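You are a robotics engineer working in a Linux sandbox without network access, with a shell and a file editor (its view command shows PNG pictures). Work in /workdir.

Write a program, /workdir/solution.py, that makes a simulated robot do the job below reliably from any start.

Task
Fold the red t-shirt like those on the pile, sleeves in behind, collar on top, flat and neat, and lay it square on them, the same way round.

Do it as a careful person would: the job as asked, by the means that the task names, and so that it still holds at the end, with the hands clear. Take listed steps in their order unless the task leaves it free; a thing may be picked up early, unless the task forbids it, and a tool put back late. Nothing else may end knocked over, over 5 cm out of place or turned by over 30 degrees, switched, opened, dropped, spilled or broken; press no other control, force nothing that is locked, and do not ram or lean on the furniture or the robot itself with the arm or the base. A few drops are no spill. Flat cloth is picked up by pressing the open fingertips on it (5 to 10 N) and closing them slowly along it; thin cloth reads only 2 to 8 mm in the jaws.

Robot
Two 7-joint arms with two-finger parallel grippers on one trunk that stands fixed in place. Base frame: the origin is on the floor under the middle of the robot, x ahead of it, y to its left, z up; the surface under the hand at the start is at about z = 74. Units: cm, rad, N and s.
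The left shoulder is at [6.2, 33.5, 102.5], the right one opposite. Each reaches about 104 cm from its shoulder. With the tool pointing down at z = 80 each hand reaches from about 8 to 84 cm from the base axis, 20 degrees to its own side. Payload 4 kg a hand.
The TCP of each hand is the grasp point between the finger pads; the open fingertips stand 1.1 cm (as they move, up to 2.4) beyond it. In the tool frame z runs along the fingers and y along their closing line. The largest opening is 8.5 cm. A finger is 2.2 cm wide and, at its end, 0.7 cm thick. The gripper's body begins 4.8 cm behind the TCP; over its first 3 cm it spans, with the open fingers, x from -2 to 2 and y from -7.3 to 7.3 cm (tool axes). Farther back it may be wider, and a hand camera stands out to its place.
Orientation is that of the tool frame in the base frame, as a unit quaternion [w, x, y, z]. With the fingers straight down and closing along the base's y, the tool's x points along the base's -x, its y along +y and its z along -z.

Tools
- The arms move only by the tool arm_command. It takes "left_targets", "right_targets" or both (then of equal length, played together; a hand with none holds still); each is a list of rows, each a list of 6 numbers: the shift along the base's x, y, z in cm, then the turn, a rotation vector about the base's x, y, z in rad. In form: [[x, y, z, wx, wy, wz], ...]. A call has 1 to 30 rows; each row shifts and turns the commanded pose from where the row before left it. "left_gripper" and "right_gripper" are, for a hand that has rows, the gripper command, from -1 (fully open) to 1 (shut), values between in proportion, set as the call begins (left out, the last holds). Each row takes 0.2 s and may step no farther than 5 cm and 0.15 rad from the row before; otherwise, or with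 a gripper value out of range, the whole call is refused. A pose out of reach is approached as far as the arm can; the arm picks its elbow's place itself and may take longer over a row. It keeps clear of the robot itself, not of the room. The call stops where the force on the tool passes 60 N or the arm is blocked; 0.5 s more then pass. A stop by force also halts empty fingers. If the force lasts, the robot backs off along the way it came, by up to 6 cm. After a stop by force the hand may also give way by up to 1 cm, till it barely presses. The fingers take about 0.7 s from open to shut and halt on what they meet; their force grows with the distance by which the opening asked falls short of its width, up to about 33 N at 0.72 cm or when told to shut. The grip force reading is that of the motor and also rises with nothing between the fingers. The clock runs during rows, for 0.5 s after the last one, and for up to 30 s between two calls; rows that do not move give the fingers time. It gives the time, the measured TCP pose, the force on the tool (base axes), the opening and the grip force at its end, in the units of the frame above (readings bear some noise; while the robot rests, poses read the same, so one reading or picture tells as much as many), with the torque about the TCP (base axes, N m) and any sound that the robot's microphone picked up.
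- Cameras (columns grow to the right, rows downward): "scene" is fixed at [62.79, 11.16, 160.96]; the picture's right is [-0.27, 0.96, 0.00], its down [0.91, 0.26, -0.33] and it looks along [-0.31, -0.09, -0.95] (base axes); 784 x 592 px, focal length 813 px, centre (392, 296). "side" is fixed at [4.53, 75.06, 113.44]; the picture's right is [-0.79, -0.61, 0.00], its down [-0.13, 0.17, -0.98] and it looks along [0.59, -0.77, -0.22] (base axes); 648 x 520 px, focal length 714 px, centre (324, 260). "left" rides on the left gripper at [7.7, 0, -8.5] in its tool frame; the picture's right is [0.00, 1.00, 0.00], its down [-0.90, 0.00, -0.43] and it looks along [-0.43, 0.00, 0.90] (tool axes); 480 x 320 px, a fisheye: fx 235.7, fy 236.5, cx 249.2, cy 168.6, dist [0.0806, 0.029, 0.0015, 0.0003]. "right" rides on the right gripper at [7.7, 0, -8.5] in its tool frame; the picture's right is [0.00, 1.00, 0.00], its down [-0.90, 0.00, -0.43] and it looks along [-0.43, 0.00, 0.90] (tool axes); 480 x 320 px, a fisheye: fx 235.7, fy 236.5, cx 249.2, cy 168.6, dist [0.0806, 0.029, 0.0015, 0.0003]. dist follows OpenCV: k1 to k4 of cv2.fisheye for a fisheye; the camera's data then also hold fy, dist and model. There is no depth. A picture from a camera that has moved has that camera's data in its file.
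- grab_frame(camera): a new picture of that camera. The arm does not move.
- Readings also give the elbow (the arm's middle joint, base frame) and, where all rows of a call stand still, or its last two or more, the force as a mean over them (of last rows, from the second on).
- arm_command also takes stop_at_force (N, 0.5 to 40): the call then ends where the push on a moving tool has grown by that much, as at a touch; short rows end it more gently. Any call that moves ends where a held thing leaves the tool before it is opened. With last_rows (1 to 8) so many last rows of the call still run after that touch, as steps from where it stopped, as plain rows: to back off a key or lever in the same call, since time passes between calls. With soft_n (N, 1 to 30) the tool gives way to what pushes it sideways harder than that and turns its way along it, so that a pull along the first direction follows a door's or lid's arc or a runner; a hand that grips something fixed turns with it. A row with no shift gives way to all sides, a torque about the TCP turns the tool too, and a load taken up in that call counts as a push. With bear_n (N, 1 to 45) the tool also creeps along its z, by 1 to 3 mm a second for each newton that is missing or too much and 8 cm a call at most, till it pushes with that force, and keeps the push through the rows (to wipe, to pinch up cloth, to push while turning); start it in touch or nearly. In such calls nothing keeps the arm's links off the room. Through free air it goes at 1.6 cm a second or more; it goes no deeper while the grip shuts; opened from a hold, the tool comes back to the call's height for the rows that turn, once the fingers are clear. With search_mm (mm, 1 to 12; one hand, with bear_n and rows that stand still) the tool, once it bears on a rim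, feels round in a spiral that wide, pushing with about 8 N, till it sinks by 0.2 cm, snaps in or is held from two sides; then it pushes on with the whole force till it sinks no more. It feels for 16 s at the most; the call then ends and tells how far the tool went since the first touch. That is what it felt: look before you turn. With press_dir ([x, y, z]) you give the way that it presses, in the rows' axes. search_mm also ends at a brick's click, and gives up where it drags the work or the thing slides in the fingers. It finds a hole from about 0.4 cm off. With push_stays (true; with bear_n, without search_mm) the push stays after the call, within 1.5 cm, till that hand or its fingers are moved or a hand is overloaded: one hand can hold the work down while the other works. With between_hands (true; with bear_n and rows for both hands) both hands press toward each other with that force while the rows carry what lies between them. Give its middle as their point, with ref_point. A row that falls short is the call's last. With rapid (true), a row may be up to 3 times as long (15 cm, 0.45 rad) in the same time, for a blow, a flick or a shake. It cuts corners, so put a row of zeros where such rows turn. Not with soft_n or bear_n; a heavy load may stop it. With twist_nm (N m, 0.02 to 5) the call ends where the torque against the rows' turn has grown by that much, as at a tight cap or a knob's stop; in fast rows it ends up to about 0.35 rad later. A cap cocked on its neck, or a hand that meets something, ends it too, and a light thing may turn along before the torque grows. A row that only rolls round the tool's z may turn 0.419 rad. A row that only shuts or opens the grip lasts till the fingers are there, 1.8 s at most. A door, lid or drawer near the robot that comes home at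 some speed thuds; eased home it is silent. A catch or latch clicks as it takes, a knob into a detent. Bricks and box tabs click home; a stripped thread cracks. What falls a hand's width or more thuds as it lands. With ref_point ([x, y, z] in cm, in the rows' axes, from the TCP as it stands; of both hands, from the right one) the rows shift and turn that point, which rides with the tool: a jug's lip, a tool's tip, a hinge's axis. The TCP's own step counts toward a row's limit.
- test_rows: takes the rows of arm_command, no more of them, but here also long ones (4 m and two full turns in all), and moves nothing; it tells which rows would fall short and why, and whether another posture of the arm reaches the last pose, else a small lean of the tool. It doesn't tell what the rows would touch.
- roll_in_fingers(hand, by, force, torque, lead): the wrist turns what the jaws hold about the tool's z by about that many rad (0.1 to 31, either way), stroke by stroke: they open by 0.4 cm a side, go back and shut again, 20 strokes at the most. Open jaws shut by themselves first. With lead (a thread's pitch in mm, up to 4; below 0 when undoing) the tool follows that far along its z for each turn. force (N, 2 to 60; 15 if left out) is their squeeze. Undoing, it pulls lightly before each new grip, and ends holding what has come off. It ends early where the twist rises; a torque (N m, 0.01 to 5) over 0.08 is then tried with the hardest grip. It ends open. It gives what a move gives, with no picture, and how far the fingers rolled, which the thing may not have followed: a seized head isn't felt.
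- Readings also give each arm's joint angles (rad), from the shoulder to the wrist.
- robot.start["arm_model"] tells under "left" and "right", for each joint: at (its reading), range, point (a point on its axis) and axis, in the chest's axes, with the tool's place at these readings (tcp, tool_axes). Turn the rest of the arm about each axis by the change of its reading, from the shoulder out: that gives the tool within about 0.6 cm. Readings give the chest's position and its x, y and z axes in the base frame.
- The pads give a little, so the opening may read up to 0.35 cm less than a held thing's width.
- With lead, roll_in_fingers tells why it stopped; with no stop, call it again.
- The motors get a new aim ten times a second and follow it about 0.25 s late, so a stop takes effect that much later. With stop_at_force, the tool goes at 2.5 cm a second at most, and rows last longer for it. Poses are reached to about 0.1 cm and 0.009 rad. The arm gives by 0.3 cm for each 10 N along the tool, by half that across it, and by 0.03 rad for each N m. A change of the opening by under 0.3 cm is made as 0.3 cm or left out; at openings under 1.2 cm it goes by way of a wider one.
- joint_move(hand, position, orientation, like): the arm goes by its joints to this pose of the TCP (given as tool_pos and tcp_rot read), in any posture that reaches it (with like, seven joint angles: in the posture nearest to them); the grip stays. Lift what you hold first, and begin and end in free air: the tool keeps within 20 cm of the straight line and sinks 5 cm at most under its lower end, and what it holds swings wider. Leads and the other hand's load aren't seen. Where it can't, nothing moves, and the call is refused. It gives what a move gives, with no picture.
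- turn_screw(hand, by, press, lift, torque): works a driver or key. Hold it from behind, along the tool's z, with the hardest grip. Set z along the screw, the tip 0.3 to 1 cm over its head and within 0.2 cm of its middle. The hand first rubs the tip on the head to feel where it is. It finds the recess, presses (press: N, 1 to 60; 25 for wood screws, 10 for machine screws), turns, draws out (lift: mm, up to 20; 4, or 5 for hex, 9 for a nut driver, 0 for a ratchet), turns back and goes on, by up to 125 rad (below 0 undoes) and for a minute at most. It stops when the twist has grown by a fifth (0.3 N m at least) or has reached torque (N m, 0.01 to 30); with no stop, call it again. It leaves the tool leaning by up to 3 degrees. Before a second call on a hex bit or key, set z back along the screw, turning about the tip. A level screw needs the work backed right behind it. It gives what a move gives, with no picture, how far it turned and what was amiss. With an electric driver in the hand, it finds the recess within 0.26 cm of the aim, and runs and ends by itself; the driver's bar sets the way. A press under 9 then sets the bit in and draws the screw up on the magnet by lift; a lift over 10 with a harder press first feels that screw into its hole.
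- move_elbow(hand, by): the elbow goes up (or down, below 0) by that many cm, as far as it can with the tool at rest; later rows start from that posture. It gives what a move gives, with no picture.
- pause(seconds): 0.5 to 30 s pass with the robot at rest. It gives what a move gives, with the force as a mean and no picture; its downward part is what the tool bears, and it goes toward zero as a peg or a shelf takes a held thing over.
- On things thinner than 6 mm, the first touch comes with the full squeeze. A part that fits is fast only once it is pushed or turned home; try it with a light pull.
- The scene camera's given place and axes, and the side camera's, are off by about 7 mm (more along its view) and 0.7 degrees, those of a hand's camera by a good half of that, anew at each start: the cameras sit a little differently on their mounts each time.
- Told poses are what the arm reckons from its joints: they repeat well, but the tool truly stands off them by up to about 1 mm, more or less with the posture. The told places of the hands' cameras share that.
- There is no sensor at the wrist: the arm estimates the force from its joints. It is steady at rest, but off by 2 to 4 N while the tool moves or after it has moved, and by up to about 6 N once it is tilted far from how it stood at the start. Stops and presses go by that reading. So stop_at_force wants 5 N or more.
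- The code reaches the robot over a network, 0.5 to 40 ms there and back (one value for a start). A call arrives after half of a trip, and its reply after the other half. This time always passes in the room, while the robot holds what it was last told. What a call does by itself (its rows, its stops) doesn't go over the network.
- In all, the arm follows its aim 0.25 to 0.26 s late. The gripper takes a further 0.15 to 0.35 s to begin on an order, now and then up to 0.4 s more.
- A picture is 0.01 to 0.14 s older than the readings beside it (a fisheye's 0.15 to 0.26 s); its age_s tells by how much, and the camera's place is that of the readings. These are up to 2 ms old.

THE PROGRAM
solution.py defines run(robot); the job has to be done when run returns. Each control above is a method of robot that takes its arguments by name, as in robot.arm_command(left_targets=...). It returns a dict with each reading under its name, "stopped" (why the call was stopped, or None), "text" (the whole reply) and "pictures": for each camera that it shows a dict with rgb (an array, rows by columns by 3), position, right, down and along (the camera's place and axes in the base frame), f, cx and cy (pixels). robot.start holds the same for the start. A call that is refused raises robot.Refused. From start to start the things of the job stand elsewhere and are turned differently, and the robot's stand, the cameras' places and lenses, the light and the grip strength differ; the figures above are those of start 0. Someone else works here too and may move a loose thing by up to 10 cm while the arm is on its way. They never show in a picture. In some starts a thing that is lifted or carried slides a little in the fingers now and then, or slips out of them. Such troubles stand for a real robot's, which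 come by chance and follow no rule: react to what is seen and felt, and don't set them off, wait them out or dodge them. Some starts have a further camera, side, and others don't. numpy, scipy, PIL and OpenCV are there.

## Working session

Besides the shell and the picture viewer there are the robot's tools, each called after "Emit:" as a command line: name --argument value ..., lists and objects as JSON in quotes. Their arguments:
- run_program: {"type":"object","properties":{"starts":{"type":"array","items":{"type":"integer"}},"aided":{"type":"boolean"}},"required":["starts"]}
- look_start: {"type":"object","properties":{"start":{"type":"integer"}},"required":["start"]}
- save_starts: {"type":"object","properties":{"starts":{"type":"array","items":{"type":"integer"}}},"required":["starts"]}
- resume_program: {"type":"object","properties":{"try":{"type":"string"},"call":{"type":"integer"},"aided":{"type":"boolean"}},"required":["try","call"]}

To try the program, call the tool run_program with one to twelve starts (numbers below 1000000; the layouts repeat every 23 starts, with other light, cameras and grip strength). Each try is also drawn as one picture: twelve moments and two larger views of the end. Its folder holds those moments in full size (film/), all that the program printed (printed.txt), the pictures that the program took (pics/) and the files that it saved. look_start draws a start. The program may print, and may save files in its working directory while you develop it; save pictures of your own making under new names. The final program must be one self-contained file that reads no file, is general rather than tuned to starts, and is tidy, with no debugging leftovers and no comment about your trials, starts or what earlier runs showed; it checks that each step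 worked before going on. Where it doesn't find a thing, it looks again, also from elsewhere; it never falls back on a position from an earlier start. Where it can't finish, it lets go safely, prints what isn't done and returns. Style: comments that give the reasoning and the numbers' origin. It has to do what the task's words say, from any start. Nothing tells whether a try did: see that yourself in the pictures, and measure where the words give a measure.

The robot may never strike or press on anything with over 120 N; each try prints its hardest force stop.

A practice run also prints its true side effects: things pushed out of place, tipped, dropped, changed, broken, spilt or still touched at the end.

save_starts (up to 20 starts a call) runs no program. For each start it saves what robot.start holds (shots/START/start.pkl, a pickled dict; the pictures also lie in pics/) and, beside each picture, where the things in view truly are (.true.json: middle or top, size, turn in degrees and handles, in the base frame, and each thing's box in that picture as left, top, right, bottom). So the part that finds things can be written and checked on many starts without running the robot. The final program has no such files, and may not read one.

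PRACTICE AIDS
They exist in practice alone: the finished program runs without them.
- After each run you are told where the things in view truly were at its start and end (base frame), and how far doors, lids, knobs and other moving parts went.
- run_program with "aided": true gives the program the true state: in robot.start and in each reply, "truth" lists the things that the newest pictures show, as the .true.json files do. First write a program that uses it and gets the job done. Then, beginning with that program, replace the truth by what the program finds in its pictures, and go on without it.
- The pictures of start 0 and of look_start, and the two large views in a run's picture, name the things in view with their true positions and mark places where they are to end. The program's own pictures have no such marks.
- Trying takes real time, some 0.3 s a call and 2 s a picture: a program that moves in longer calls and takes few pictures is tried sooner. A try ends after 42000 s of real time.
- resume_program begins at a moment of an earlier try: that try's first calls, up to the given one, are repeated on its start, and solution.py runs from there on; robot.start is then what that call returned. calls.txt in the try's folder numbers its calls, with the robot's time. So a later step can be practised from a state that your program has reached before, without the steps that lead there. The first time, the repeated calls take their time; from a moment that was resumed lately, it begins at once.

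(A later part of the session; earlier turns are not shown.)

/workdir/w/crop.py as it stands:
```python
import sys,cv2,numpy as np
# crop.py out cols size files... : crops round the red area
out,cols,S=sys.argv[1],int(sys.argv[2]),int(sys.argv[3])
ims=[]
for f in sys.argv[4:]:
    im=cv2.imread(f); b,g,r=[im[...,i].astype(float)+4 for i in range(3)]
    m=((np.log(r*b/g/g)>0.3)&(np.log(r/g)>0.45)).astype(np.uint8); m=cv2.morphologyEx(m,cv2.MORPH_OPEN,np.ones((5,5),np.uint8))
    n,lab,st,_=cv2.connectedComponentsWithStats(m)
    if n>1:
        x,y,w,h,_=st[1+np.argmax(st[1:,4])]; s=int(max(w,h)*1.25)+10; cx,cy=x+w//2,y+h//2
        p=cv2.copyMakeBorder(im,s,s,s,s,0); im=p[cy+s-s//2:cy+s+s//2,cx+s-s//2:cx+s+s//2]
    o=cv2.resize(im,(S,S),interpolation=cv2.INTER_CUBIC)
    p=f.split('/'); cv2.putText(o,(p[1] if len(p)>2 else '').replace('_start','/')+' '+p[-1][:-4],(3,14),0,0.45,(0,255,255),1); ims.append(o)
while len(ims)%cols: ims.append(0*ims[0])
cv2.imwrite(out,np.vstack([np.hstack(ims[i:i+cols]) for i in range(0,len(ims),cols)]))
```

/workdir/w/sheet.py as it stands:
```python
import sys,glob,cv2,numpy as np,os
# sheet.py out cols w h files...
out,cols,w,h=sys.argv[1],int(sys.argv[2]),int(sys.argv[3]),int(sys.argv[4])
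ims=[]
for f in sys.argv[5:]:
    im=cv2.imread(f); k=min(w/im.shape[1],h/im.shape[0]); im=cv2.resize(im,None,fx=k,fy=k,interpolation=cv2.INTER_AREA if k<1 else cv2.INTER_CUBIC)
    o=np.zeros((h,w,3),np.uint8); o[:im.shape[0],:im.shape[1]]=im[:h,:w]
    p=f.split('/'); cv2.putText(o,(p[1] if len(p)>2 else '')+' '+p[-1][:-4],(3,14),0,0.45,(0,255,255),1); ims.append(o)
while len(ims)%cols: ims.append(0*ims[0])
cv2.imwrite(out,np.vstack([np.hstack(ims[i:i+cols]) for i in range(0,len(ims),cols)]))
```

```bash
cd /workdir; for n in 23 24 26 33 34 36 39 42 45; do echo "=== $n"; sed -n '/## lay_on_pile/,/## check_result/p' runs/017_start$n/log.txt | grep -v '^shirt area\|led TRUTH' | cut -c1-235 | sed 's/real=[0-9]*//; s/J\[[^]]*\]//g' | awk 'NR>1 && NR!=3'; done
```

```text
=== 23
pinch left [73.3, 4.78] 3.8 right [59.58, -5.93] 0.66
  t=249.5 dt=1.3 rows=4   L [73.76,4.95,76.98] F[-1.6,0.3,4.6] w=3.44 g=0.1  R [58.71,-6.57,76.77] F[-3.5,-5.4,16.3] w=3.44 g=2.0 
  t=251.0 dt=1.5 rows=5   L [73.45,4.65,76.8] F[-1.6,0.4,4.6] w=0.4 g=41.6  R [59.36,-5.97,76.79] F[0.2,0.3,14.1] w=0.4 g=41.2 
   got (0.4, 41.6, 0.41) (0.4, 41.2, 0.28)
  t=253.3 dt=2.3 rows=9   L [68.84,11.72,99.15] F[-2.4,-1.1,-0.1] w=0.4 g=41.8  R [53.21,0.76,98.58] F[1.2,-0.6,0.6] w=0.36 g=41.5 
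  t=256.7 dt=3.4 rows=8   L [52.45,-9.83,99.16] F[-0.1,-1.2,-1.3] w=0.4 g=41.9  R [49.62,-28.38,98.4] F[-0.5,-0.1,2.0] w=0.36 g=41.7 
  t=259.2 dt=2.5 rows=6   L [64.67,-11.66,81.93] F[-0.9,-0.1,0.9] w=0.4 g=41.4  R [61.77,-30.06,81.35] F[-1.4,-1.5,5.5] w=0.36 g=42.2 
  t=260.4 dt=1.2 rows=1   L [64.68,-11.62,81.89] F[-0.9,0.4,0.6] w=3.0 g=0.1  R [61.69,-30.02,81.14] F[-1.7,-1.9,3.1] w=2.96 g=0.1 
  t=261.9 dt=1.5 rows=5   L [64.92,-9.59,92.98] F[-0.4,0.3,0.0] w=3.0 g=0.1  R [61.37,-32.03,92.28] F[-0.1,-2.2,0.7] w=2.96 g=0.0 
## check_result t 261.9 real 5883
=== 24
pinch left [80.78, 16.13] 3.66 right [64.27, 6.72] 0.52
  t=257.7 dt=1.3 rows=4   L [80.8,16.81,77.05] F[-1.0,3.6,3.4] w=4.0 g=0.1  R [63.56,6.43,76.85] F[-1.4,-0.7,5.6] w=4.0 g=0.7 
  t=260.2 dt=2.5 rows=5   L [80.09,16.47,76.76] F[-1.1,2.5,3.9] w=0.37 g=4.7  R [64.41,7.05,76.94] F[-1.0,1.4,8.5] w=0.56 g=23.8 
   got (0.37, 4.7, 0.59) (0.56, 23.8, 0.28)
  t=263.1 dt=2.9 rows=8   L [76.65,23.18,97.79] F[-1.8,2.0,0.1] w=0.31 g=4.1  R [59.83,14.1,97.6] F[-0.4,1.3,-0.3] w=0.53 g=23.8 
  t=266.5 dt=3.4 rows=10   L [57.02,-1.14,97.79] F[-1.3,2.3,-0.3] w=0.31 g=4.1  R [58.89,-20.24,97.75] F[-0.5,0.0,-0.5] w=0.53 g=23.6 
  t=269.1 dt=2.6 rows=6   L [68.35,0.07,81.92] F[-1.3,3.5,-0.6] w=0.28 g=4.2  R [70.28,-19.14,81.83] F[0.1,-0.2,0.6] w=0.53 g=23.6 
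  t=270.6 dt=1.5 rows=1   L [68.37,0.07,81.92] F[-1.2,3.2,0.2] w=3.01 g=0.1  R [70.27,-19.14,81.82] F[0.1,0.1,-0.4] w=3.04 g=0.0 
  t=272.9 dt=2.3 rows=5   L [68.14,2.1,92.87] F[-1.9,1.5,-0.1] w=3.01 g=0.0  R [70.43,-21.18,92.74] F[-1.6,0.6,1.1] w=3.04 g=0.2 
## check_result t 272.9 real 6003
=== 26
pinch left [67.05, 29.67] 5.27 right [76.06, 15.37] 2.13
  t=251.3 dt=1.4 rows=4   L [66.62,30.15,76.81] F[-2.3,-1.2,6.1] w=3.99 g=0.4  R [75.89,14.38,76.99] F[1.7,-0.8,7.0] w=4.05 g=0.0 
  t=252.8 dt=1.5 rows=5   L [67.19,29.47,76.56] F[-1.9,0.5,7.1] w=0.33 g=35.8  R [75.57,15.11,76.94] F[2.8,-3.1,7.0] w=0.39 g=36.0 
   got (0.33, 35.8, 0.28) (0.39, 36.0, 0.56)
  t=256.0 dt=3.2 rows=9   L [59.65,24.93,97.7] F[-0.8,-1.5,-0.2] w=0.33 g=36.2  R [69.31,10.39,97.6] F[2.2,0.5,0.4] w=0.36 g=35.8 
  t=260.4 dt=4.4 rows=15   L [38.26,-21.93,97.87] F[0.6,0.6,0.5] w=0.33 g=36.1  R [39.12,-39.65,97.6] F[2.5,-0.2,0.7] w=0.36 g=35.6 
  t=263.2 dt=2.8 rows=7   L [49.53,-21.96,81.95] F[0.1,0.3,0.3] w=0.33 g=35.5  R [49.57,-39.51,81.79] F[1.3,-0.4,4.1] w=0.36 g=35.8 
  t=264.6 dt=1.4 rows=1   L [49.52,-21.96,81.93] F[0.0,0.2,0.1] w=3.03 g=0.0  R [49.56,-39.51,81.79] F[1.6,-0.6,3.1] w=2.97 g=0.0 
  t=266.4 dt=1.8 rows=5   L [49.53,-19.93,93.04] F[-0.2,-0.5,-0.6] w=3.03 g=0.1  R [49.59,-41.49,92.81] F[1.9,-1.7,0.5] w=2.97 g=0.0 
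## check_result t 266.4 real 5911
=== 33
pinch left [66.87, 24.27] 5.35 right [76.88, 10.77] 2.21
  t=245.9 dt=1.4 rows=4   L [66.38,24.61,76.79] F[-3.9,0.8,12.0] w=3.45 g=0.9  R [76.95,9.83,77.05] F[-1.5,0.3,4.5] w=3.48 g=0.1 
  t=247.5 dt=1.6 rows=5   L [66.85,24.1,76.84] F[0.7,-0.9,12.9] w=0.72 g=22.1  R [76.67,10.3,77.08] F[-2.4,3.2,5.7] w=0.35 g=22.7 
   got (0.72, 22.1, 0.28) (0.35, 22.7, 0.54)
  t=249.8 dt=2.3 rows=9   L [59.09,18.93,99.34] F[3.0,-0.7,1.4] w=0.55 g=22.8  R [70.32,4.7,99.19] F[-1.9,3.4,-2.1] w=0.35 g=22.4 
  t=253.8 dt=4.0 rows=16   L [41.45,-43.66,99.07] F[0.5,0.3,2.9] w=0.52 g=22.7  R [52.83,-59.18,99.31] F[-0.8,5.1,-0.4] w=0.35 g=22.7 
  t=255.7 dt=1.9 rows=6   L [51.59,-36.56,82.19] F[1.2,-0.3,6.1] w=0.52 g=23.1  R [63.05,-51.43,82.01] F[-2.2,4.0,-0.1] w=0.35 g=22.6 
  t=257.9 dt=2.2 rows=1   L [51.56,-36.47,81.79] F[-2.2,2.1,2.5] w=3.04 g=0.1  R [62.94,-51.45,81.89] F[-0.7,1.9,-1.0] w=2.96 g=0.0 
  t=259.4 dt=1.5 rows=5   L [50.32,-34.86,92.7] F[0.7,2.7,1.1] w=3.04 g=0.1  R [64.05,-52.98,92.95] F[0.0,0.7,-1.5] w=2.96 g=0.1 
## check_result t 259.4 real 5765
=== 34
pinch left [66.14, 29.28] 5.4 right [76.44, 16.78] 2.26
  t=241.3 dt=1.4 rows=4   L [65.57,29.54,76.84] F[-2.6,4.0,8.1] w=4.08 g=0.6  R [76.25,15.66,77.08] F[-0.2,-0.3,6.1] w=4.08 g=0.2 
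  t=242.8 dt=1.5 rows=5   L [66.23,28.71,76.82] F[-2.1,2.2,9.8] w=0.4 g=31.2  R [75.84,16.38,77.11] F[0.4,-0.5,8.7] w=0.55 g=30.9 
   got (0.4, 31.2, 0.28) (0.55, 30.9, 0.63)
  t=244.8 dt=2.0 rows=7   L [59.76,23.9,98.46] F[0.2,-0.1,-0.8] w=0.35 g=30.6  R [70.04,11.0,98.13] F[-2.5,0.8,-0.5] w=0.53 g=30.6 
  t=248.2 dt=3.4 rows=14   L [57.24,-23.37,98.23] F[-3.7,-0.4,-1.8] w=0.35 g=30.8  R [49.57,-38.06,98.27] F[0.5,1.8,2.1] w=0.53 g=31.0 
  t=250.1 dt=1.9 rows=6   L [67.2,-28.88,82.08] F[-3.9,0.7,1.0] w=0.35 g=30.7  R [59.88,-44.02,81.91] F[1.5,2.9,4.1] w=0.53 g=30.2 
  t=252.2 dt=2.1 rows=1   L [67.2,-28.82,81.96] F[-2.1,1.8,-0.1] w=2.95 g=0.0  R [59.86,-43.98,81.7] F[1.0,-0.2,1.5] w=3.0 g=0.1 
  t=253.9 dt=1.7 rows=5   L [68.05,-27.07,92.88] F[-0.9,0.8,0.1] w=2.95 g=0.1  R [58.79,-45.71,92.8] F[0.3,-1.0,3.3] w=3.0 g=0.0 
## check_result t 253.9 real 5767
=== 36
pinch left [70.29, -3.13] 5.74 right [84.0, -11.38] 2.6
  t=262.0 dt=1.3 rows=4   L [69.69,-2.85,76.79] F[-0.7,2.2,2.5] w=4.03 g=0.9  R [83.74,-12.01,77.09] F[-0.5,-0.1,1.0] w=4.0 g=0.2 
  t=264.0 dt=2.0 rows=5   L [70.61,-3.39,76.99] F[-3.6,1.1,6.5] w=0.64 g=29.2  R [83.06,-11.37,77.12] F[1.0,1.5,3.1] w=0.67 g=11.3 
   got (0.64, 29.2, 0.28) (0.67, 11.3, 0.59)
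  t=266.2 dt=2.2 rows=8   L [66.0,-9.83,96.78] F[0.9,-3.1,-3.6] w=0.61 g=28.4  R [79.71,-17.88,96.97] F[-0.1,1.3,-4.4] w=0.67 g=10.8 
  t=270.0 dt=3.8 rows=16   L [46.59,-48.04,96.5] F[-4.1,-1.8,-1.9] w=0.58 g=28.8  R [36.24,-60.93,97.2] F[2.5,1.9,-1.7] w=0.64 g=10.1 
  t=271.7 dt=1.7 rows=5   L [52.08,-52.96,86.65] F[-4.3,-1.3,-0.2] w=0.58 g=28.9  R [42.07,-66.08,87.8] F[2.2,2.3,-2.6] w=0.64 g=9.7 
  t=273.0 dt=1.3 rows=1   L [52.46,-52.75,86.66] F[-3.6,-1.5,-0.1] w=3.04 g=0.1 
  t=274.6 dt=1.6 rows=5   L [50.45,-48.43,97.57] F[-3.8,0.1,-1.8] w=3.04 g=0.0 
  t=275.7 dt=1.1 rows=3   R [44.14,-68.05,82.3] F[1.3,1.3,1.7] w=0.64 g=9.5 
  t=276.9 dt=1.2 rows=1   R [44.16,-68.08,82.17] F[0.4,0.4,-0.8] w=3.04 g=0.1 
  t=278.4 dt=1.5 rows=5   R [42.79,-69.55,93.25] F[1.0,0.4,-3.5] w=3.04 g=0.1 
## check_result t 278.4 real 5948
=== 39
pinch left [66.38, 23.36] 5.22 right [74.17, 9.38] 2.08
  t=258.6 dt=1.4 rows=4   L [66.14,23.69,76.93] F[-1.6,-0.7,8.2] w=4.05 g=0.6  R [74.44,8.61,77.06] F[-1.2,-1.9,2.5] w=4.05 g=0.0 
  t=261.6 dt=3.0 rows=5   L [66.69,22.67,76.98] F[0.1,-3.2,9.3] w=0.68 g=19.2  R [74.08,9.49,77.05] F[-0.2,-2.0,5.0] w=0.65 g=23.0 
   got (0.68, 19.2, 0.28) (0.65, 23.0, 0.43)
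  t=263.8 dt=2.2 rows=8   L [59.31,19.03,97.54] F[-0.2,-3.3,-1.1] w=0.65 g=17.9  R [67.8,5.19,97.38] F[-2.0,1.7,-3.1] w=0.61 g=22.8 
  t=268.2 dt=4.4 rows=19   L [42.4,-54.15,97.0] F[4.4,-4.4,-0.1] w=0.61 g=18.1  R [51.38,-69.52,97.46] F[0.6,1.4,-1.5] w=0.61 g=22.5 
  t=270.1 dt=1.9 rows=6   L [51.75,-48.7,81.76] F[2.0,-4.5,1.4] w=0.61 g=17.9  R [61.1,-63.59,82.01] F[-1.2,0.8,0.2] w=0.61 g=22.5 
  t=272.2 dt=2.1 rows=1   L [51.94,-48.47,81.57] F[1.3,-0.9,1.4] w=3.0 g=0.1  R [61.03,-63.61,81.86] F[0.0,-1.5,-0.4] w=3.0 g=0.0 
  t=273.9 dt=1.7 rows=5   L [50.86,-46.69,92.35] F[0.9,-2.7,0.5] w=3.0 g=0.1  R [61.92,-65.2,92.92] F[-0.2,-1.0,-0.2] w=3.0 g=0.1 
## check_result t 273.9 real 5940
=== 42
pinch left [76.35, 23.27] 3.84 right [62.54, 11.73] 0.7
  t=258.1 dt=1.4 rows=4   L [76.95,23.93,76.93] F[0.9,0.6,5.3] w=4.08 g=0.1  R [62.08,11.08,76.82] F[1.0,-1.8,9.8] w=4.04 g=0.8 
  t=259.6 dt=1.5 rows=5   L [76.39,23.5,76.67] F[2.4,2.8,4.6] w=0.29 g=31.7  R [62.99,11.76,77.02] F[0.2,-2.1,14.9] w=0.48 g=31.7 
   got (0.29, 31.7, 0.44) (0.48, 31.7, 0.28)
  t=262.9 dt=3.3 rows=10   L [71.15,30.46,99.21] F[-0.3,-0.3,-1.5] w=0.29 g=31.8  R [56.21,18.86,99.12] F[0.5,0.2,1.7] w=0.43 g=31.5 
  t=266.7 dt=3.8 rows=10   L [57.94,3.96,99.24] F[1.4,1.3,-1.0] w=0.29 g=31.7  R [65.21,-12.96,99.07] F[0.6,0.7,2.6] w=0.43 g=31.9 
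  t=269.4 dt=2.7 rows=7   L [69.44,8.87,81.67] F[0.2,2.0,-0.3] w=0.29 g=31.7  R [76.74,-7.91,81.64] F[1.3,1.1,3.6] w=0.43 g=32.1 
  t=270.7 dt=1.3 rows=1   L [69.44,8.87,81.67] F[0.1,2.2,-0.4] w=3.0 g=0.1  R [76.71,-7.94,81.54] F[0.4,1.7,1.9] w=3.04 g=0.1 
  t=273.0 dt=2.3 rows=5   L [68.65,10.76,92.69] F[0.7,2.3,-0.6] w=3.0 g=0.0  R [77.57,-9.88,92.56] F[0.5,-0.7,0.9] w=3.04 g=0.1 
## check_result t 273.0 real 6013
=== 45
pinch left [83.93, -7.08] 3.54 right [65.77, -14.7] 0.4
  t=251.5 dt=1.5 rows=4   L [83.5,-6.31,76.96] F[-1.9,-0.7,2.2] w=3.99 g=0.1  R [65.24,-15.0,76.84] F[-3.2,-2.5,13.1] w=4.07 g=2.5 
  t=253.1 dt=1.6 rows=5   L [82.74,-6.74,76.81] F[0.1,-2.3,5.2] w=0.36 g=43.1  R [66.43,-14.52,76.89] F[0.7,-0.3,15.8] w=0.44 g=42.8 
   got (0.36, 43.1, 0.72) (0.44, 42.8, 0.28)
  t=255.2 dt=2.1 rows=8   L [79.78,0.97,99.13] F[-0.5,-2.8,-2.4] w=0.36 g=42.9  R [62.4,-6.98,98.89] F[2.6,0.4,-2.7] w=0.4 g=43.3 
  t=258.0 dt=2.8 rows=10   L [68.58,-20.33,99.35] F[0.3,-2.1,-1.0] w=0.32 g=42.4  R [69.56,-41.17,98.84] F[2.8,1.1,0.1] w=0.36 g=43.3 
  t=260.0 dt=2.0 rows=7   L [80.76,-19.88,81.62] F[0.8,-1.7,0.2] w=0.32 g=42.6  R [81.69,-40.8,81.46] F[1.0,-2.3,4.4] w=0.36 g=42.8 
  t=261.4 dt=1.4 rows=1   L [80.75,-19.88,81.62] F[0.4,-1.4,0.0] w=3.04 g=0.0  R [81.64,-40.88,81.36] F[1.5,-0.8,2.1] w=2.96 g=0.0 
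  t=263.7 dt=2.3 rows=5   L [80.71,-17.94,92.63] F[0.4,-1.2,-1.1] w=3.0 g=0.2  R [81.46,-42.75,92.12] F[1.7,-1.0,0.1] w=2.96 g=0.1 
## check_result t 263.7 real 5884
```

```bash
cd /workdir; grep -n -A8 'blocked' runs/017_start35/log.txt | cut -c1-330 | head -30; grep -B3 -m1 'blocked' runs/017_start35/log.txt | cut -c1-330; cat runs/017_start35/printed.txt; tail -12 runs/017_start35/calls.txt | cut -c1-200; for n in 24 27 42; do grep '^pile' runs/017_start$n/log.txt; done
```

```text
148:  t=224.7 dt=3.6 rows=19 real=9 stopped in row 12 (left hand): the arm was blocked (upper arm on something outside); the commanded pose is now the measured one L [52.3,36.17,94.01] F[1.4,-0.6,0.5] w=3.04 g=0.0 J[-0.9,0.9,-1.4,1.6,0.9,1.3,-0.3] R [60.65,-25.95,98.41] F[-0.1,-1.7,0.3] w=2.94 g=0.0 J[0.1,0.5,0.2,1.5,-0.5,1.0,0.
149-      ! the left upper arm leant on something, up to 56 N
150-      ! hardest press of base, trunk or arm so far: 55 N
151-      ! stops so far: 1
152:      ! stopped in row 12 (left hand): the arm was blocked (upper arm on something outside); the commanded pose is now the measured one
153:MISHAP stopped in row 12 (left hand): the arm was blocked (upper arm on something outside); the commanded pose is now the measured one
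154-## put_down t 224.7 real 5003
155-  t=226.4 dt=1.7 rows=4 real=4  L [52.25,36.2,106.04] F[0.7,-1.0,0.3] w=3.75 g=0.0 J[-0.8,0.8,-1.5,1.4,0.7,1.6,-0.2] R [60.67,-25.95,110.46] F[-0.8,-0.6,0.1] w=3.69 g=0.1 J[0.1,0.4,0.3,1.2,-0.4,1.4,0.4]
156-      ! hardest press of base, trunk or arm so far: 55 N
157-      ! stops so far: 1
158:  t=227.4 dt=1.0 rows=7 real=3 stopped in row 3 (left hand): the arm was blocked (upper arm on something outside); the commanded pose is now the measured one L [50.56,37.27,104.78] F[-0.4,0.1,0.8] w=3.75 g=0.1 J[-0.9,0.8,-1.5,1.4,0.7,1.6,-0.2] R [57.67,-28.93,108.74] F[0.4,-0.9,0.9] w=3.69 g=0.0 J[0.1,0.4,0.3,1.3,-0.4,1.3,0.
159-      ! the left upper arm leant on something, up to 22 N
160-      ! hardest press of base, trunk or arm so far: 55 N
161-      ! stops so far: 2
162:      ! stopped in row 3 (left hand): the arm was blocked (upper arm on something outside); the commanded pose is now the measured one
163:MISHAP stopped in row 3 (left hand): the arm was blocked (upper arm on something outside); the commanded pose is now the measured one
164-END real 5010
  t=217.5 dt=4.1 rows=14 real=174  L [63.84,28.46,78.87] F[-0.3,-0.6,0.0] w=0.37 g=43.0 J[-0.6,1.2,-1.3,1.5,1.2,1.1,-0.0] R [71.78,18.07,78.88] F[-0.1,-1.2,0.1] w=0.15 g=42.4 J[0.7,1.2,0.4,0.8,-0.9,0.8,-1.0]
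  t=218.8 dt=1.3 rows=1 real=52  L [63.85,28.47,78.88] F[-0.3,-0.4,0.0] w=3.04 g=0.1 J[-0.6,1.2,-1.3,1.5,1.2,1.1,-0.0] R [71.77,18.07,78.87] F[0.0,-1.4,0.4] w=2.94 g=0.0 J[0.7,1.2,0.4,0.8,-0.9,0.8,-1.0]
  t=221.1 dt=2.3 rows=5 real=31  L [65.35,29.94,89.77] F[1.1,1.2,1.3] w=3.04 g=0.0 J[-0.6,1.1,-1.4,1.3,1.1,1.3,0.1] R [73.1,19.3,89.78] F[-0.7,-1.7,-0.4] w=2.94 g=0.0 J[0.7,1.1,0.5,0.7,-0.9,0.9,-1.0]
  t=224.7 dt=3.6 rows=19 real=9 stopped in row 12 (left hand): the arm was blocked (upper arm on something outside); the commanded pose is now the measured one L [52.3,36.17,94.01] F[1.4,-0.6,0.5] w=3.04 g=0.0 J[-0.9,0.9,-1.4,1.6,0.9,1.3,-0.3] R [60.65,-25.95,98.41] F[-0.1,-1.7,0.3] w=2.94 g=0.0 J[0.1,0.5,0.2,1.5,-0.5,1.0,0.5]
Not done yet: stopped in row 12 (left hand): the arm was blocked (upper arm on something outside); the commanded pose is now the measured one
Giving up: the red shirt does not lie folded neatly on the pile.
141 207.0 s grab_frame
142 208.4 s arm_command
143 209.7 s arm_command
144 210.9 s arm_command
145 212.1 s arm_command
146 213.4 s arm_command
147 217.5 s arm_command
148 218.8 s arm_command
149 221.1 s arm_command
150 224.7 s arm_command
151 226.4 s arm_command
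152 227.4 s arm_command
pile [66.53, -8.1, 0.27] 21.71 18.01 misfit 0.16 sure 1.85 err [-0.36, 0.09] 0.19
pile [66.57, -10.18, 0.13] 21.83 18.09 misfit 0.16 sure 1.91 err [-0.33, -0.04] 0.47
pile [57.02, -22.57, 0.25] 21.84 17.99 misfit 0.15 sure 2.05 err [-0.31, -0.1] 0.56
pile [68.63, -0.86, 0.57] 21.71 17.92 misfit 0.15 sure 1.96 err [-0.2, -0.19] 0.88
pile [69.48, -3.14, 0.45] 21.85 18.03 misfit 0.14 sure 2.04 err [-0.08, -0.11] 0.54
```

```bash
cd /workdir; ls runs/017_start35/film; grep '^table' runs/017_start*/log.txt; python3 w/sheet.py w/s.png 3 640 480 runs/017_start35/film/11* runs/017_start35/film/10* runs/017_start35/d01_survey.png $(ls runs/017_start35/*side.jpg | tail -1) $(ls runs/017_start35/*scene.jpg | tail -1); cat runs/017_start35/pics/*side*.json 2>/dev/null | head -c 700; ls runs/017_start35/pics | head
```

```text
00_0s.png
01_18s.png
02_40s.png
03_51s.png
04_73s.png
05_90s.png
06_112s.png
07_137s.png
08_160s.png
09_175s.png
10_196s.png
11_227s.png
runs/017_start23/log.txt:table [62.51, 5.08, 0.0] 72.0 135.0
runs/017_start24/log.txt:table [73.43, 53.47, 0.0] 72.0 194.0
runs/017_start25/log.txt:table [67.65, -36.36, 0.0] 71.5 178.0
runs/017_start26/log.txt:table [62.5, -5.36, 0.0] 72.0 134.5
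runs/017_start27/log.txt:table [72.9, -0.25, 0.0] 71.5 136.5
runs/017_start33/log.txt:table [57.22, -9.51, 0.0] 73.0 135.0
runs/017_start34/log.txt:table [62.78, -9.59, 0.0] 72.0 135.0
runs/017_start35/log.txt:table [62.67, -46.0, 0.0] 72.0 177.0
runs/017_start36/log.txt:table [52.26, -64.16, 0.79] 182.5 72.0
runs/017_start39/log.txt:table [56.41, -44.21, 1.55] 183.5 73.5
runs/017_start42/log.txt:table [72.05, 66.53, 0.0] 72.5 199.0
runs/017_start45/log.txt:table [77.4, -9.57, 0.0] 72.0 135.0
{"position": [16.35, -85.91, 105.47], "right": [0.928, -0.3725, 0.0], "down": [-0.0512, -0.1275, -0.9905], "along": [0.3689, 0.9192, -0.1374], "f": 714.3, "cx": 324.0, "cy": 260.0, "age_s": 0.045}{"position": [16.35, -85.91, 105.47], "right": [0.928, -0.3725, 0.0], "down": [-0.0512, -0.1275, -0.9905], "along": [0.3689, 0.9192, -0.1374], "f": 714.3, "cx": 324.0, "cy": 260.0, "age_s": 0.041}{"position": [16.35, -85.91, 105.47], "right": [0.928, -0.3725, 0.0], "down": [-0.0512, -0.1275, -0.9905], "along": [0.3689, 0.9192, -0.1374], "f": 714.3, "cx": 324.0, "cy": 260.0, "age_s": 0.074}{"position": [16.35, -85.91, 105.47], "right": [0.928, -0.3725, 0.0], "down": [-0.0512, -0.1275, -0.9905], "alon000_left.json
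000_left.png
000_right.json
000_right.png
000_scene.json
000_scene.png
000_side.json
000_side.png
003_left.json
003_left.png
```

View /workdir/runs/017_start35/film.png

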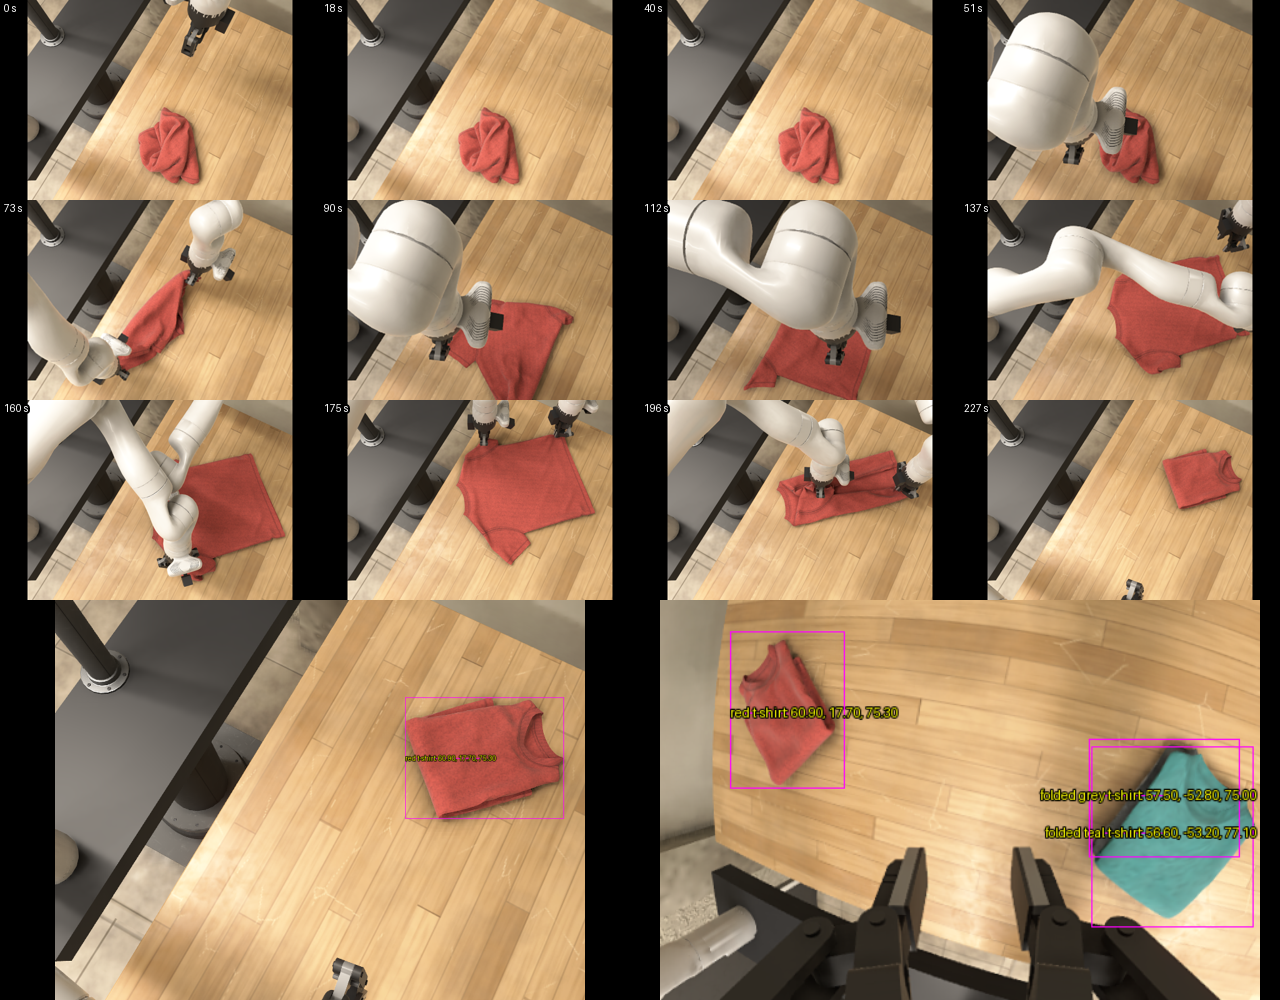

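```bash
cd /workdir; python3 w/crop.py w/s.png 6 320 $(for n in 24 26 33 36 39 45; do ls runs/017_start$n/d*_led_lay_on_pile_side.jpg | head -3; done); python3 w/crop.py w/s2.png 6 320 $(for n in 23 24 26 34 36 45; do ls runs/017_start$n/d*_led_lay_on_pile_scene.jpg | head -3; done)
```

```text
(no output)
```

View /workdir/w/s.png

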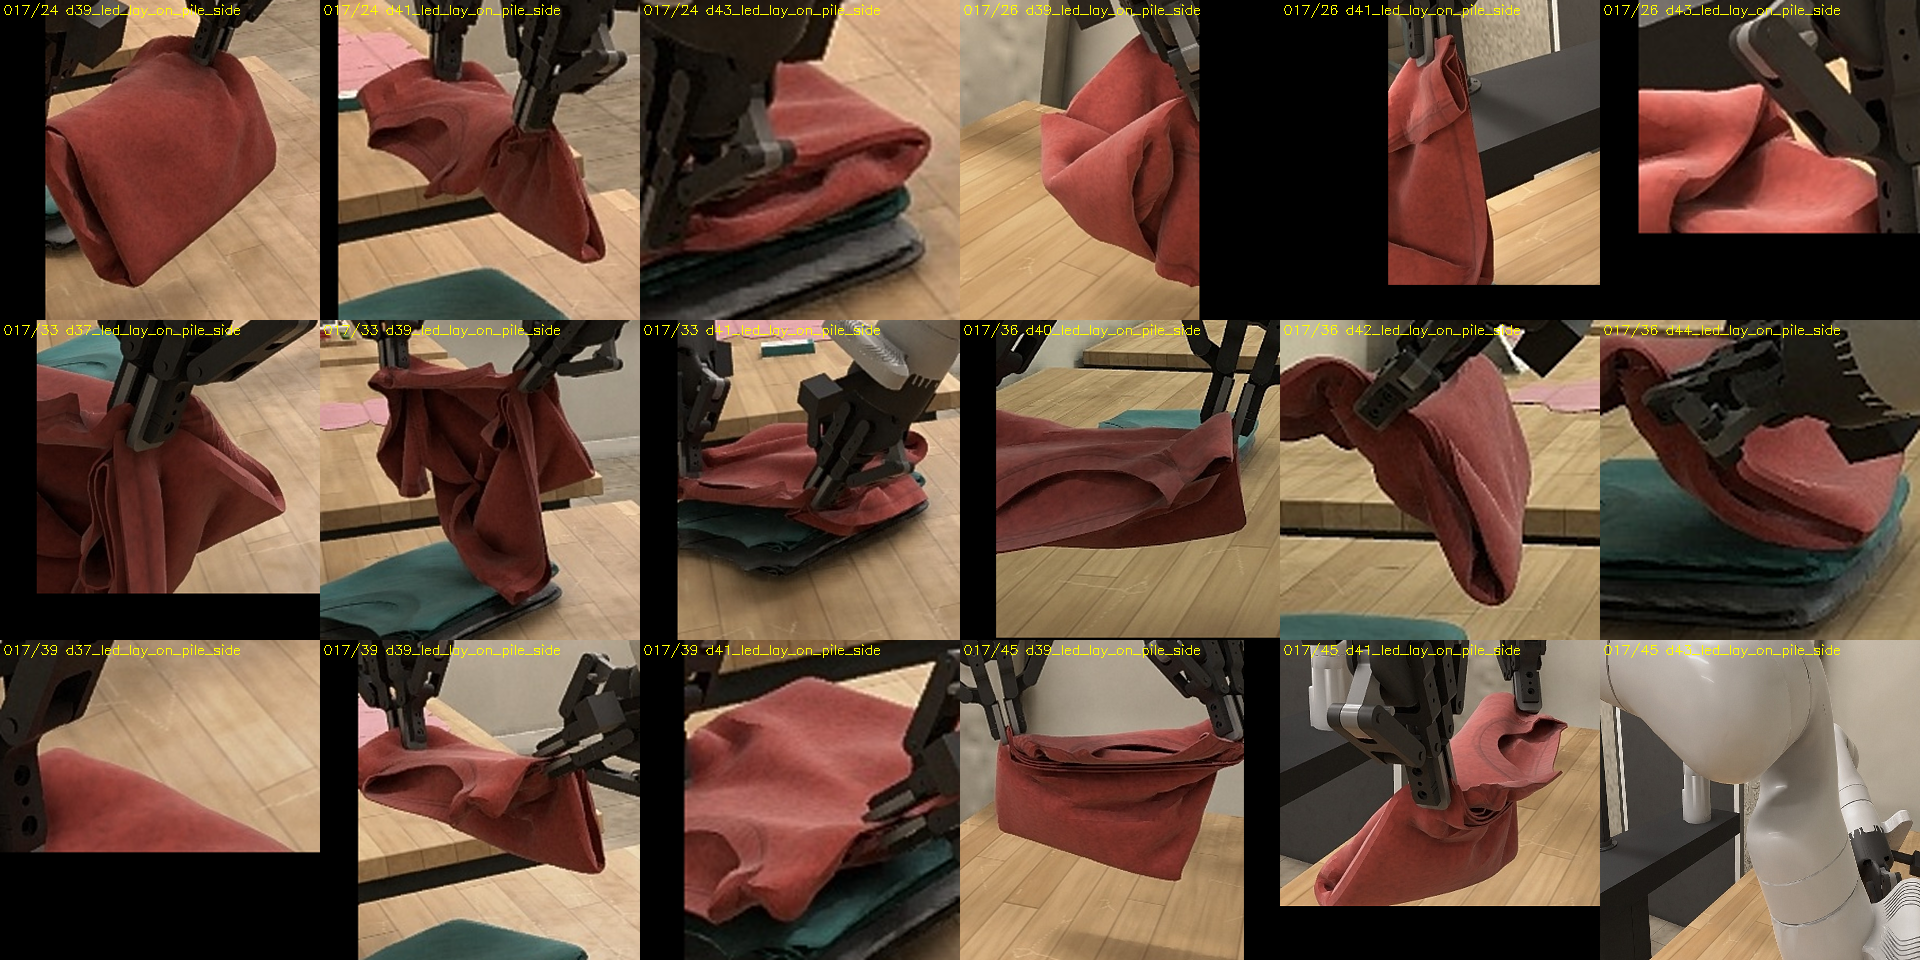

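View /workdir/w/s2.png

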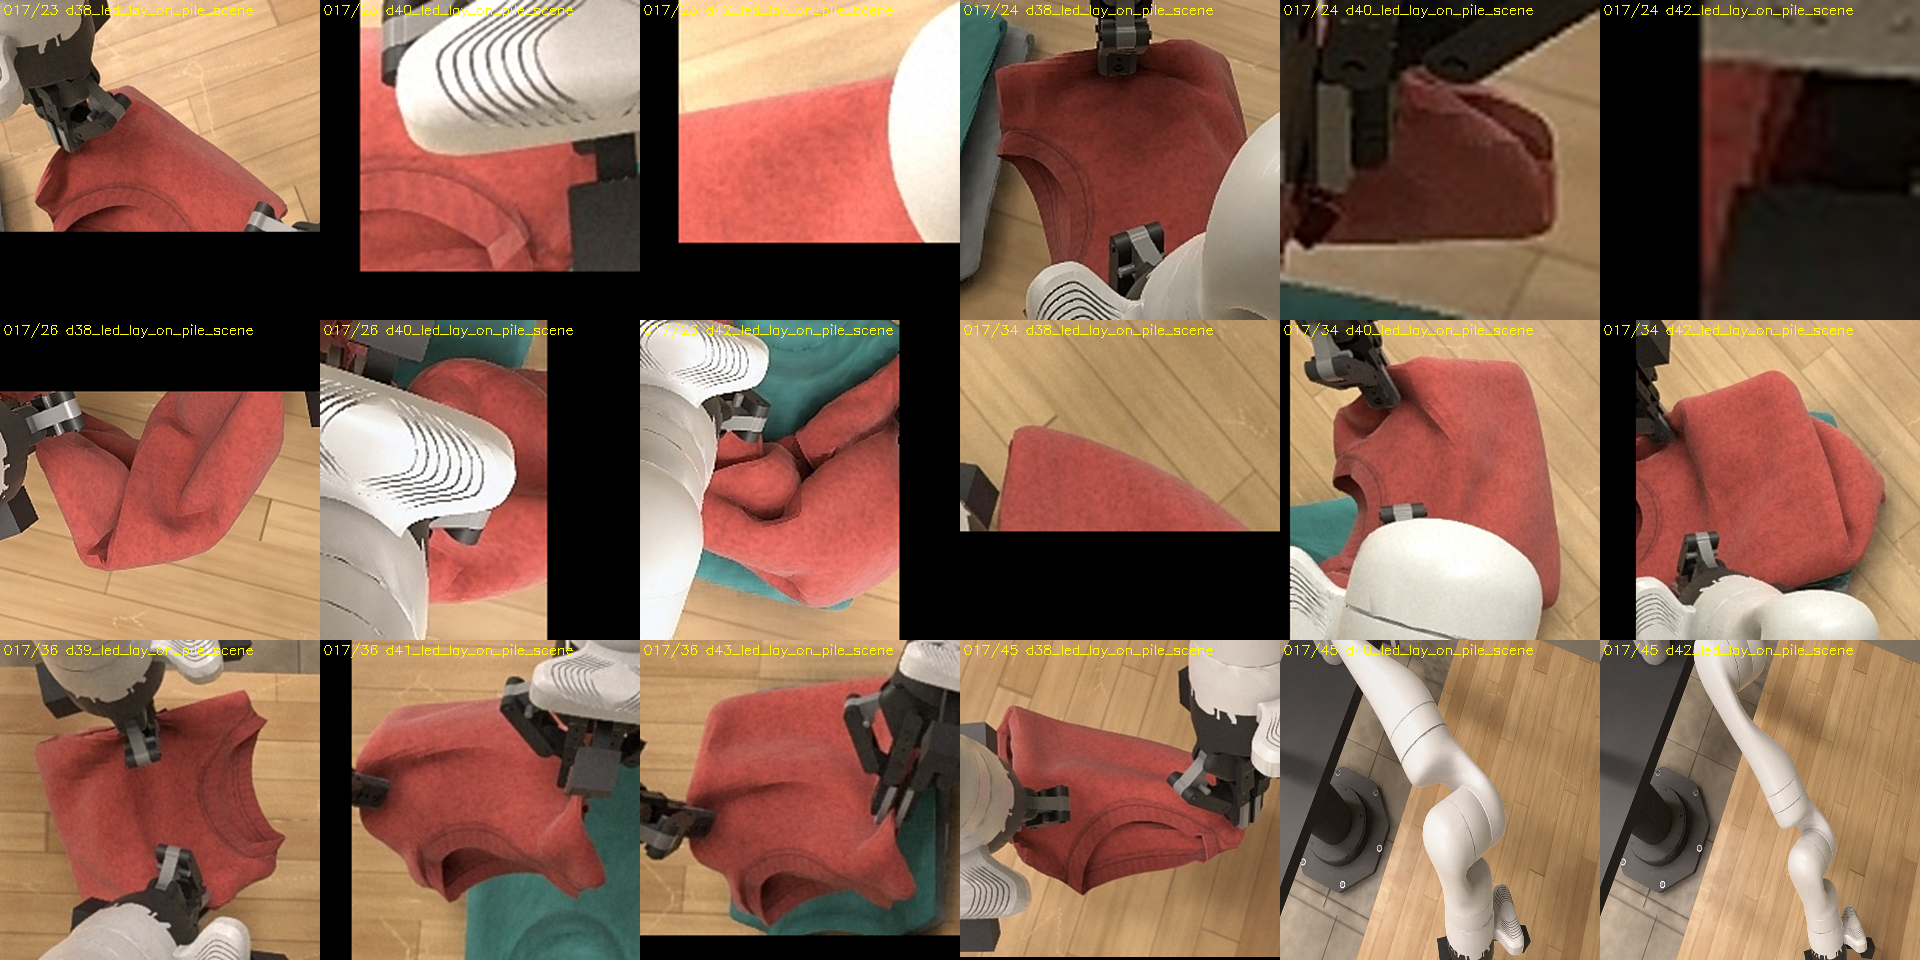

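```bash
cd /workdir; cat > w/q1.py <<'E'
import re,sys,numpy as np,json
for d in sys.argv[1:]:
    L=open(d+'/log.txt').read().split('\n')
    pl=[l for l in L if l.startswith('   = place')]; pk=[l for l in L if l.startswith('   = packet')]
    if not pk: continue
    def T(l):
        c=np.array(json.loads(re.search(r'TRUTH c(\[\[.*?\]\])',l)[1])); n=np.array(json.loads(re.search(r' n(\[.*?\])',l)[1])); return np.vstack([c,n])
    p=np.array(json.loads(re.search(r'place (\[.*?\])',pl[-1])[1]))
    R=np.array([[np.cos(p[2]),np.sin(p[2])],[-np.sin(p[2]),np.cos(p[2])]])
    print(d,pl[-1].split('TRUTH')[0]); 
    for l in (pl[-1],pk[0]): print('   ',((T(l)[:,:2]-p[:2])@R.T).round(1).tolist())
    q=np.array(json.loads(re.search(r'packet (\[.*?\])',pk[0])[1])); print('    packet at',(R@(q[:2]-p[:2])).round(1),round(q[2]-p[2],2),pk[0].split('TRUTH')[0].split('size')[1])
E
python3 w/q1.py runs/017_start*; cat > w/q2.py <<'E'
import re,sys,numpy as np,json
for d in sys.argv[1:]:
    st='';best={'L':(0,),'R':(0,)}
    for l in open(d+'/log.txt'):
        if l.startswith('##'): st=l.split()[1]
        for h,J in re.findall(r' ([LR]) \[.*?J(\[.*?\])',l):
            J=json.loads(J); s=1 if h=='L' else -1
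            y=33.4+42.1*np.sin(J[1])*np.sin(-J[0])*s
            if y>best[h][0]: best[h]=(round(y,1),st,J)
    print(d,best)
E
python3 w/q2.py runs/017_start*
```

```text
runs/017_start23    = place [54.17, 15.54, -0.9] misfit 0.54 ends [-21.52, 22.81] wide [9.96, -9.16] edges [9.8, 9.2, 6.9, 7.4, 8.6] [9.2, 9.2, 9.2, 9.0, 8.6] 
    [[18.4, 5.1], [20.3, -2.2], [-10.0, -0.8], [-12.8, -3.1], [-20.2, 0.4]]
    [[20.9, 8.3], [21.1, -3.3], [14.4, 1.6], [9.5, 0.8], [25.4, -0.3]]
    packet at [14.9 -0.2] -0.01  22.47 19.69 misfit 0.28 edges [9.1, 10.1, 9.9, 9.3] [8.5, 9.8, 9.7, 9.3] 
runs/017_start24    = place [61.94, 26.78, -1.04] misfit 0.57 ends [-21.44, 23.11] wide [12.55, -9.43] edges [12.7, 10.8, 9.0, 9.1, 9.5] [8.5, 9.5, 9.6, 9.1, 8.6] 
    [[21.6, 10.6], [18.3, -3.6], [-10.8, 0.4], [-8.9, -4.2], [-19.4, 2.0]]
    [[21.2, 9.9], [19.4, -3.3], [17.9, 1.1], [14.2, -3.0], [26.0, 1.3]]
    packet at [15.1  1.2] -0.01  23.77 21.41 misfit 0.43 edges [7.6, 11.1, 10.9, 9.6] [9.0, 10.5, 10.6, 10.3] 
runs/017_start26    = place [55.27, 13.96, 0.52] misfit 0.6 ends [-21.97, 21.85] wide [9.02, -9.13] edges [9.2, 8.5, 7.7, 7.1, 7.0] [8.4, 8.8, 8.8, 8.8, 9.1] 
    [[21.4, 3.3], [21.0, -3.4], [-11.7, 5.5], [-6.8, -1.7], [-20.6, -0.7]]
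    [[21.5, 3.1], [22.0, -2.7], [13.6, 2.0], [12.4, -3.0], [25.9, -2.1]]
    packet at [15. -1.] 0.04  23.83 19.5 misfit 0.41 edges [6.2, 9.9, 9.7, 8.8] [9.5, 9.7, 9.6, 9.0] 
runs/017_start33    = place [54.19, 7.84, 0.48] misfit 0.44 ends [-21.38, 21.63] wide [8.92, -9.04] edges [8.9, 8.9, 8.7, 8.3, 8.5] [8.4, 8.6, 8.8, 9.0, 9.0] 
    [[21.0, 3.3], [19.7, -1.5], [-12.3, 1.2], [-7.6, 0.5], [-20.1, 0.5]]
    [[21.5, 2.7], [21.0, -2.2], [14.1, 0.7], [11.6, -0.5], [24.4, 0.9]]
    packet at [14.1 -0.7] 0.16  21.34 18.79 misfit 0.27 edges [9.1, 9.3, 8.9, 8.9] [9.4, 9.2, 9.2, 8.6] 
runs/017_start34    = place [56.36, 11.03, 0.64] misfit 0.28 ends [-21.82, 21.7] wide [9.87, -9.1] edges [8.2, 8.5, 8.8, 8.9, 9.5] [9.0, 9.0, 8.8, 8.6, 8.6] 
    [[20.8, 1.9], [20.1, -3.3], [-11.0, 4.2], [-10.8, 0.4], [-20.8, 0.1]]
    [[20.1, 2.3], [19.9, -2.6], [14.2, 1.7], [16.6, 0.6], [26.0, 0.3]]
    packet at [14.9  0.3] 0.05  23.25 18.7 misfit 0.22 edges [9.4, 9.5, 9.3, 9.0] [8.4, 9.4, 9.3, 9.0] 
runs/017_start36    = place [66.74, -23.37, 0.98] misfit 0.58 ends [-21.82, 22.38] wide [9.25, -9.26] edges [8.7, 9.1, 8.9, 9.4, 9.2] [9.3, 8.5, 7.9, 6.7, 6.6] 
    [[19.3, 4.1], [21.1, -8.1], [-11.9, 7.5], [-8.3, 1.1], [-20.9, 0.8]]
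    [[21.2, 4.2], [23.1, -3.3], [16.2, 5.5], [17.1, 0.2], [28.1, 0.8]]
    packet at [17.1  0.3] 0.05  24.7 18.42 misfit 0.37 edges [7.9, 9.1, 9.1, 9.1] [7.6, 9.5, 9.3, 9.0] 
runs/017_start39    = place [53.74, 8.24, 0.45] misfit 0.24 ends [-21.63, 21.55] wide [9.47, -9.64] edges [9.2, 9.5, 9.0, 8.7, 8.1] [9.8, 9.2, 9.1, 9.1, 9.1] 
    [[20.9, 3.0], [20.9, -4.8], [-12.1, 4.7], [-8.0, -2.7], [-21.0, 0.2]]
    [[20.3, 3.7], [20.8, -4.2], [18.4, 5.2], [15.1, -3.0], [27.1, 0.5]]
    packet at [15.5  0.1] 0.06  24.12 18.87 misfit 0.35 edges [7.4, 9.2, 9.5, 9.7] [9.4, 9.4, 9.4, 9.4] 
runs/017_start42    = place [57.78, 33.46, -0.97] misfit 0.53 ends [-21.54, 22.94] wide [10.24, -9.34] edges [10.5, 9.1, 8.2, 8.5, 9.4] [9.0, 9.4, 9.3, 8.8, 8.3] 
    [[21.4, 8.6], [19.2, -3.2], [-9.3, 0.6], [-11.5, -4.8], [-20.1, 1.4]]
    [[21.5, 9.7], [23.6, -1.4], [11.5, -2.8], [7.5, -7.3], [17.8, -7.1]]
    packet at [14.1 -1.7] 0.1  22.16 23.33 misfit 1.07 edges [12.0, 11.1, 10.5, 7.1] [8.1, 9.1, 9.9, 10.9] 
runs/017_start45    = place [63.64, 6.51, -1.05] misfit 0.66 ends [-21.41, 23.27] wide [10.7, -9.06] edges [10.1, 7.6, 8.0, 8.7, 9.4] [8.8, 8.9, 9.2, 8.5, 8.0] 
    [[21.0, 11.3], [20.7, -2.3], [-6.8, -2.2], [-11.2, -2.7], [-19.6, 2.1]]
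    [[22.3, 12.6], [21.7, -3.7], [12.8, -0.4], [11.2, 1.7], [25.2, 2.0]]
    packet at [14.8  1.4] -0.12  22.17 21.9 misfit 0.62 edges [9.9, 9.6, 9.2, 8.4] [10.8, 10.6, 10.7, 9.9] 
runs/017_start23 {'L': (np.float64(33.4), 'lay_by_corners', [0.0, 1.0, 0.3, 0.7, -0.2, 1.4, -0.0]), 'R': (np.float64(66.8), 'fold_in_half', [1.1, 1.1, -0.3, 1.1, 0.6, 1.0, -0.9])}
runs/017_start24 {'L': (np.float64(49.2), 'spread_sleeves', [-0.4, 1.3, -0.1, 0.5, 0.0, 1.3, -0.2]), 'R': (np.float64(72.5), 'spread_sleeves', [1.3, 1.3, 0.2, 0.6, 0.2, 0.8, -0.7])}
runs/017_start25 {'L': (np.float64(53.4), 'put_down', [-0.6, 1.0, -1.1, 1.2, 0.8, 1.2, 0.3]), 'R': (np.float64(61.2), 'fold_side', [0.9, 1.0, -0.4, 1.2, 0.5, 1.1, -0.9])}
runs/017_start26 {'L': (np.float64(47.2), 'lay_on_pile', [-0.4, 1.0, -0.5, 1.4, 0.3, 0.7, -0.7]), 'R': (np.float64(66.4), 'fold_side', [1.0, 1.2, -0.3, 0.7, 0.4, 1.3, -1.0])}
runs/017_start27 {'L': (np.float64(38.8), 'draw_out', [-0.2, 0.7, -0.2, 1.6, 0.2, 0.9, -0.1]), 'R': (np.float64(64.1), 'fold_in_half', [0.9, 1.2, -0.3, 0.8, 0.6, 1.1, -0.7])}
runs/017_start33 {'L': (np.float64(48.7), 'fold_in_half', [-0.4, 1.2, -1.0, 1.2, 0.9, 1.1, 0.5]), 'R': (np.float64(61.2), 'fold_side', [0.9, 1.0, -0.3, 1.2, 0.4, 1.1, -1.1])}
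runs/017_start34 {'L': (np.float64(48.0), 'put_down', [-1.1, 0.4, -1.0, 1.8, 0.3, 1.1, -0.0]), 'R': (np.float64(64.1), 'fold_side', [0.9, 1.2, -0.6, 0.9, 0.6, 1.3, -1.1])}
runs/017_start35 {'L': (np.float64(59.2), 'fold_in_half', [-0.9, 0.9, -1.4, 1.6, 0.9, 1.3, -0.3]), 'R': (np.float64(64.1), 'fold_side', [1.2, 0.9, 0.2, 1.4, -0.1, 0.9, -0.5])}
runs/017_start36 {'L': (np.float64(43.9), 'check_result', [-1.0, 0.3, -0.8, 1.8, 0.2, 1.1, 0.1]), 'R': (np.float64(54.6), 'fold_side', [0.9, 0.7, 0.6, 2.0, -0.6, 0.6, 0.7])}
runs/017_start39 {'L': (np.float64(52.2), 'put_down', [-1.2, 0.5, -1.3, 1.8, 0.5, 1.2, -0.2]), 'R': (np.float64(66.8), 'fold_side', [1.1, 1.1, 0.0, 0.9, 0.0, 1.2, -0.9])}
runs/017_start42 {'L': (np.float64(51.4), 'spread_sleeves', [-0.5, 1.1, 0.0, 0.7, -0.1, 1.2, -0.1]), 'R': (np.float64(72.5), 'spread_sleeves', [1.3, 1.3, 0.3, 0.6, 0.2, 0.8, -0.6])}
runs/017_start45 {'L': (np.float64(41.5), 'fold_side', [-0.2, 1.3, -0.6, 0.5, 0.2, 1.3, 1.3]), 'R': (np.float64(60.3), 'fold_in_half', [0.8, 1.1, -0.3, 1.1, 0.6, 0.9, -0.8])}
```

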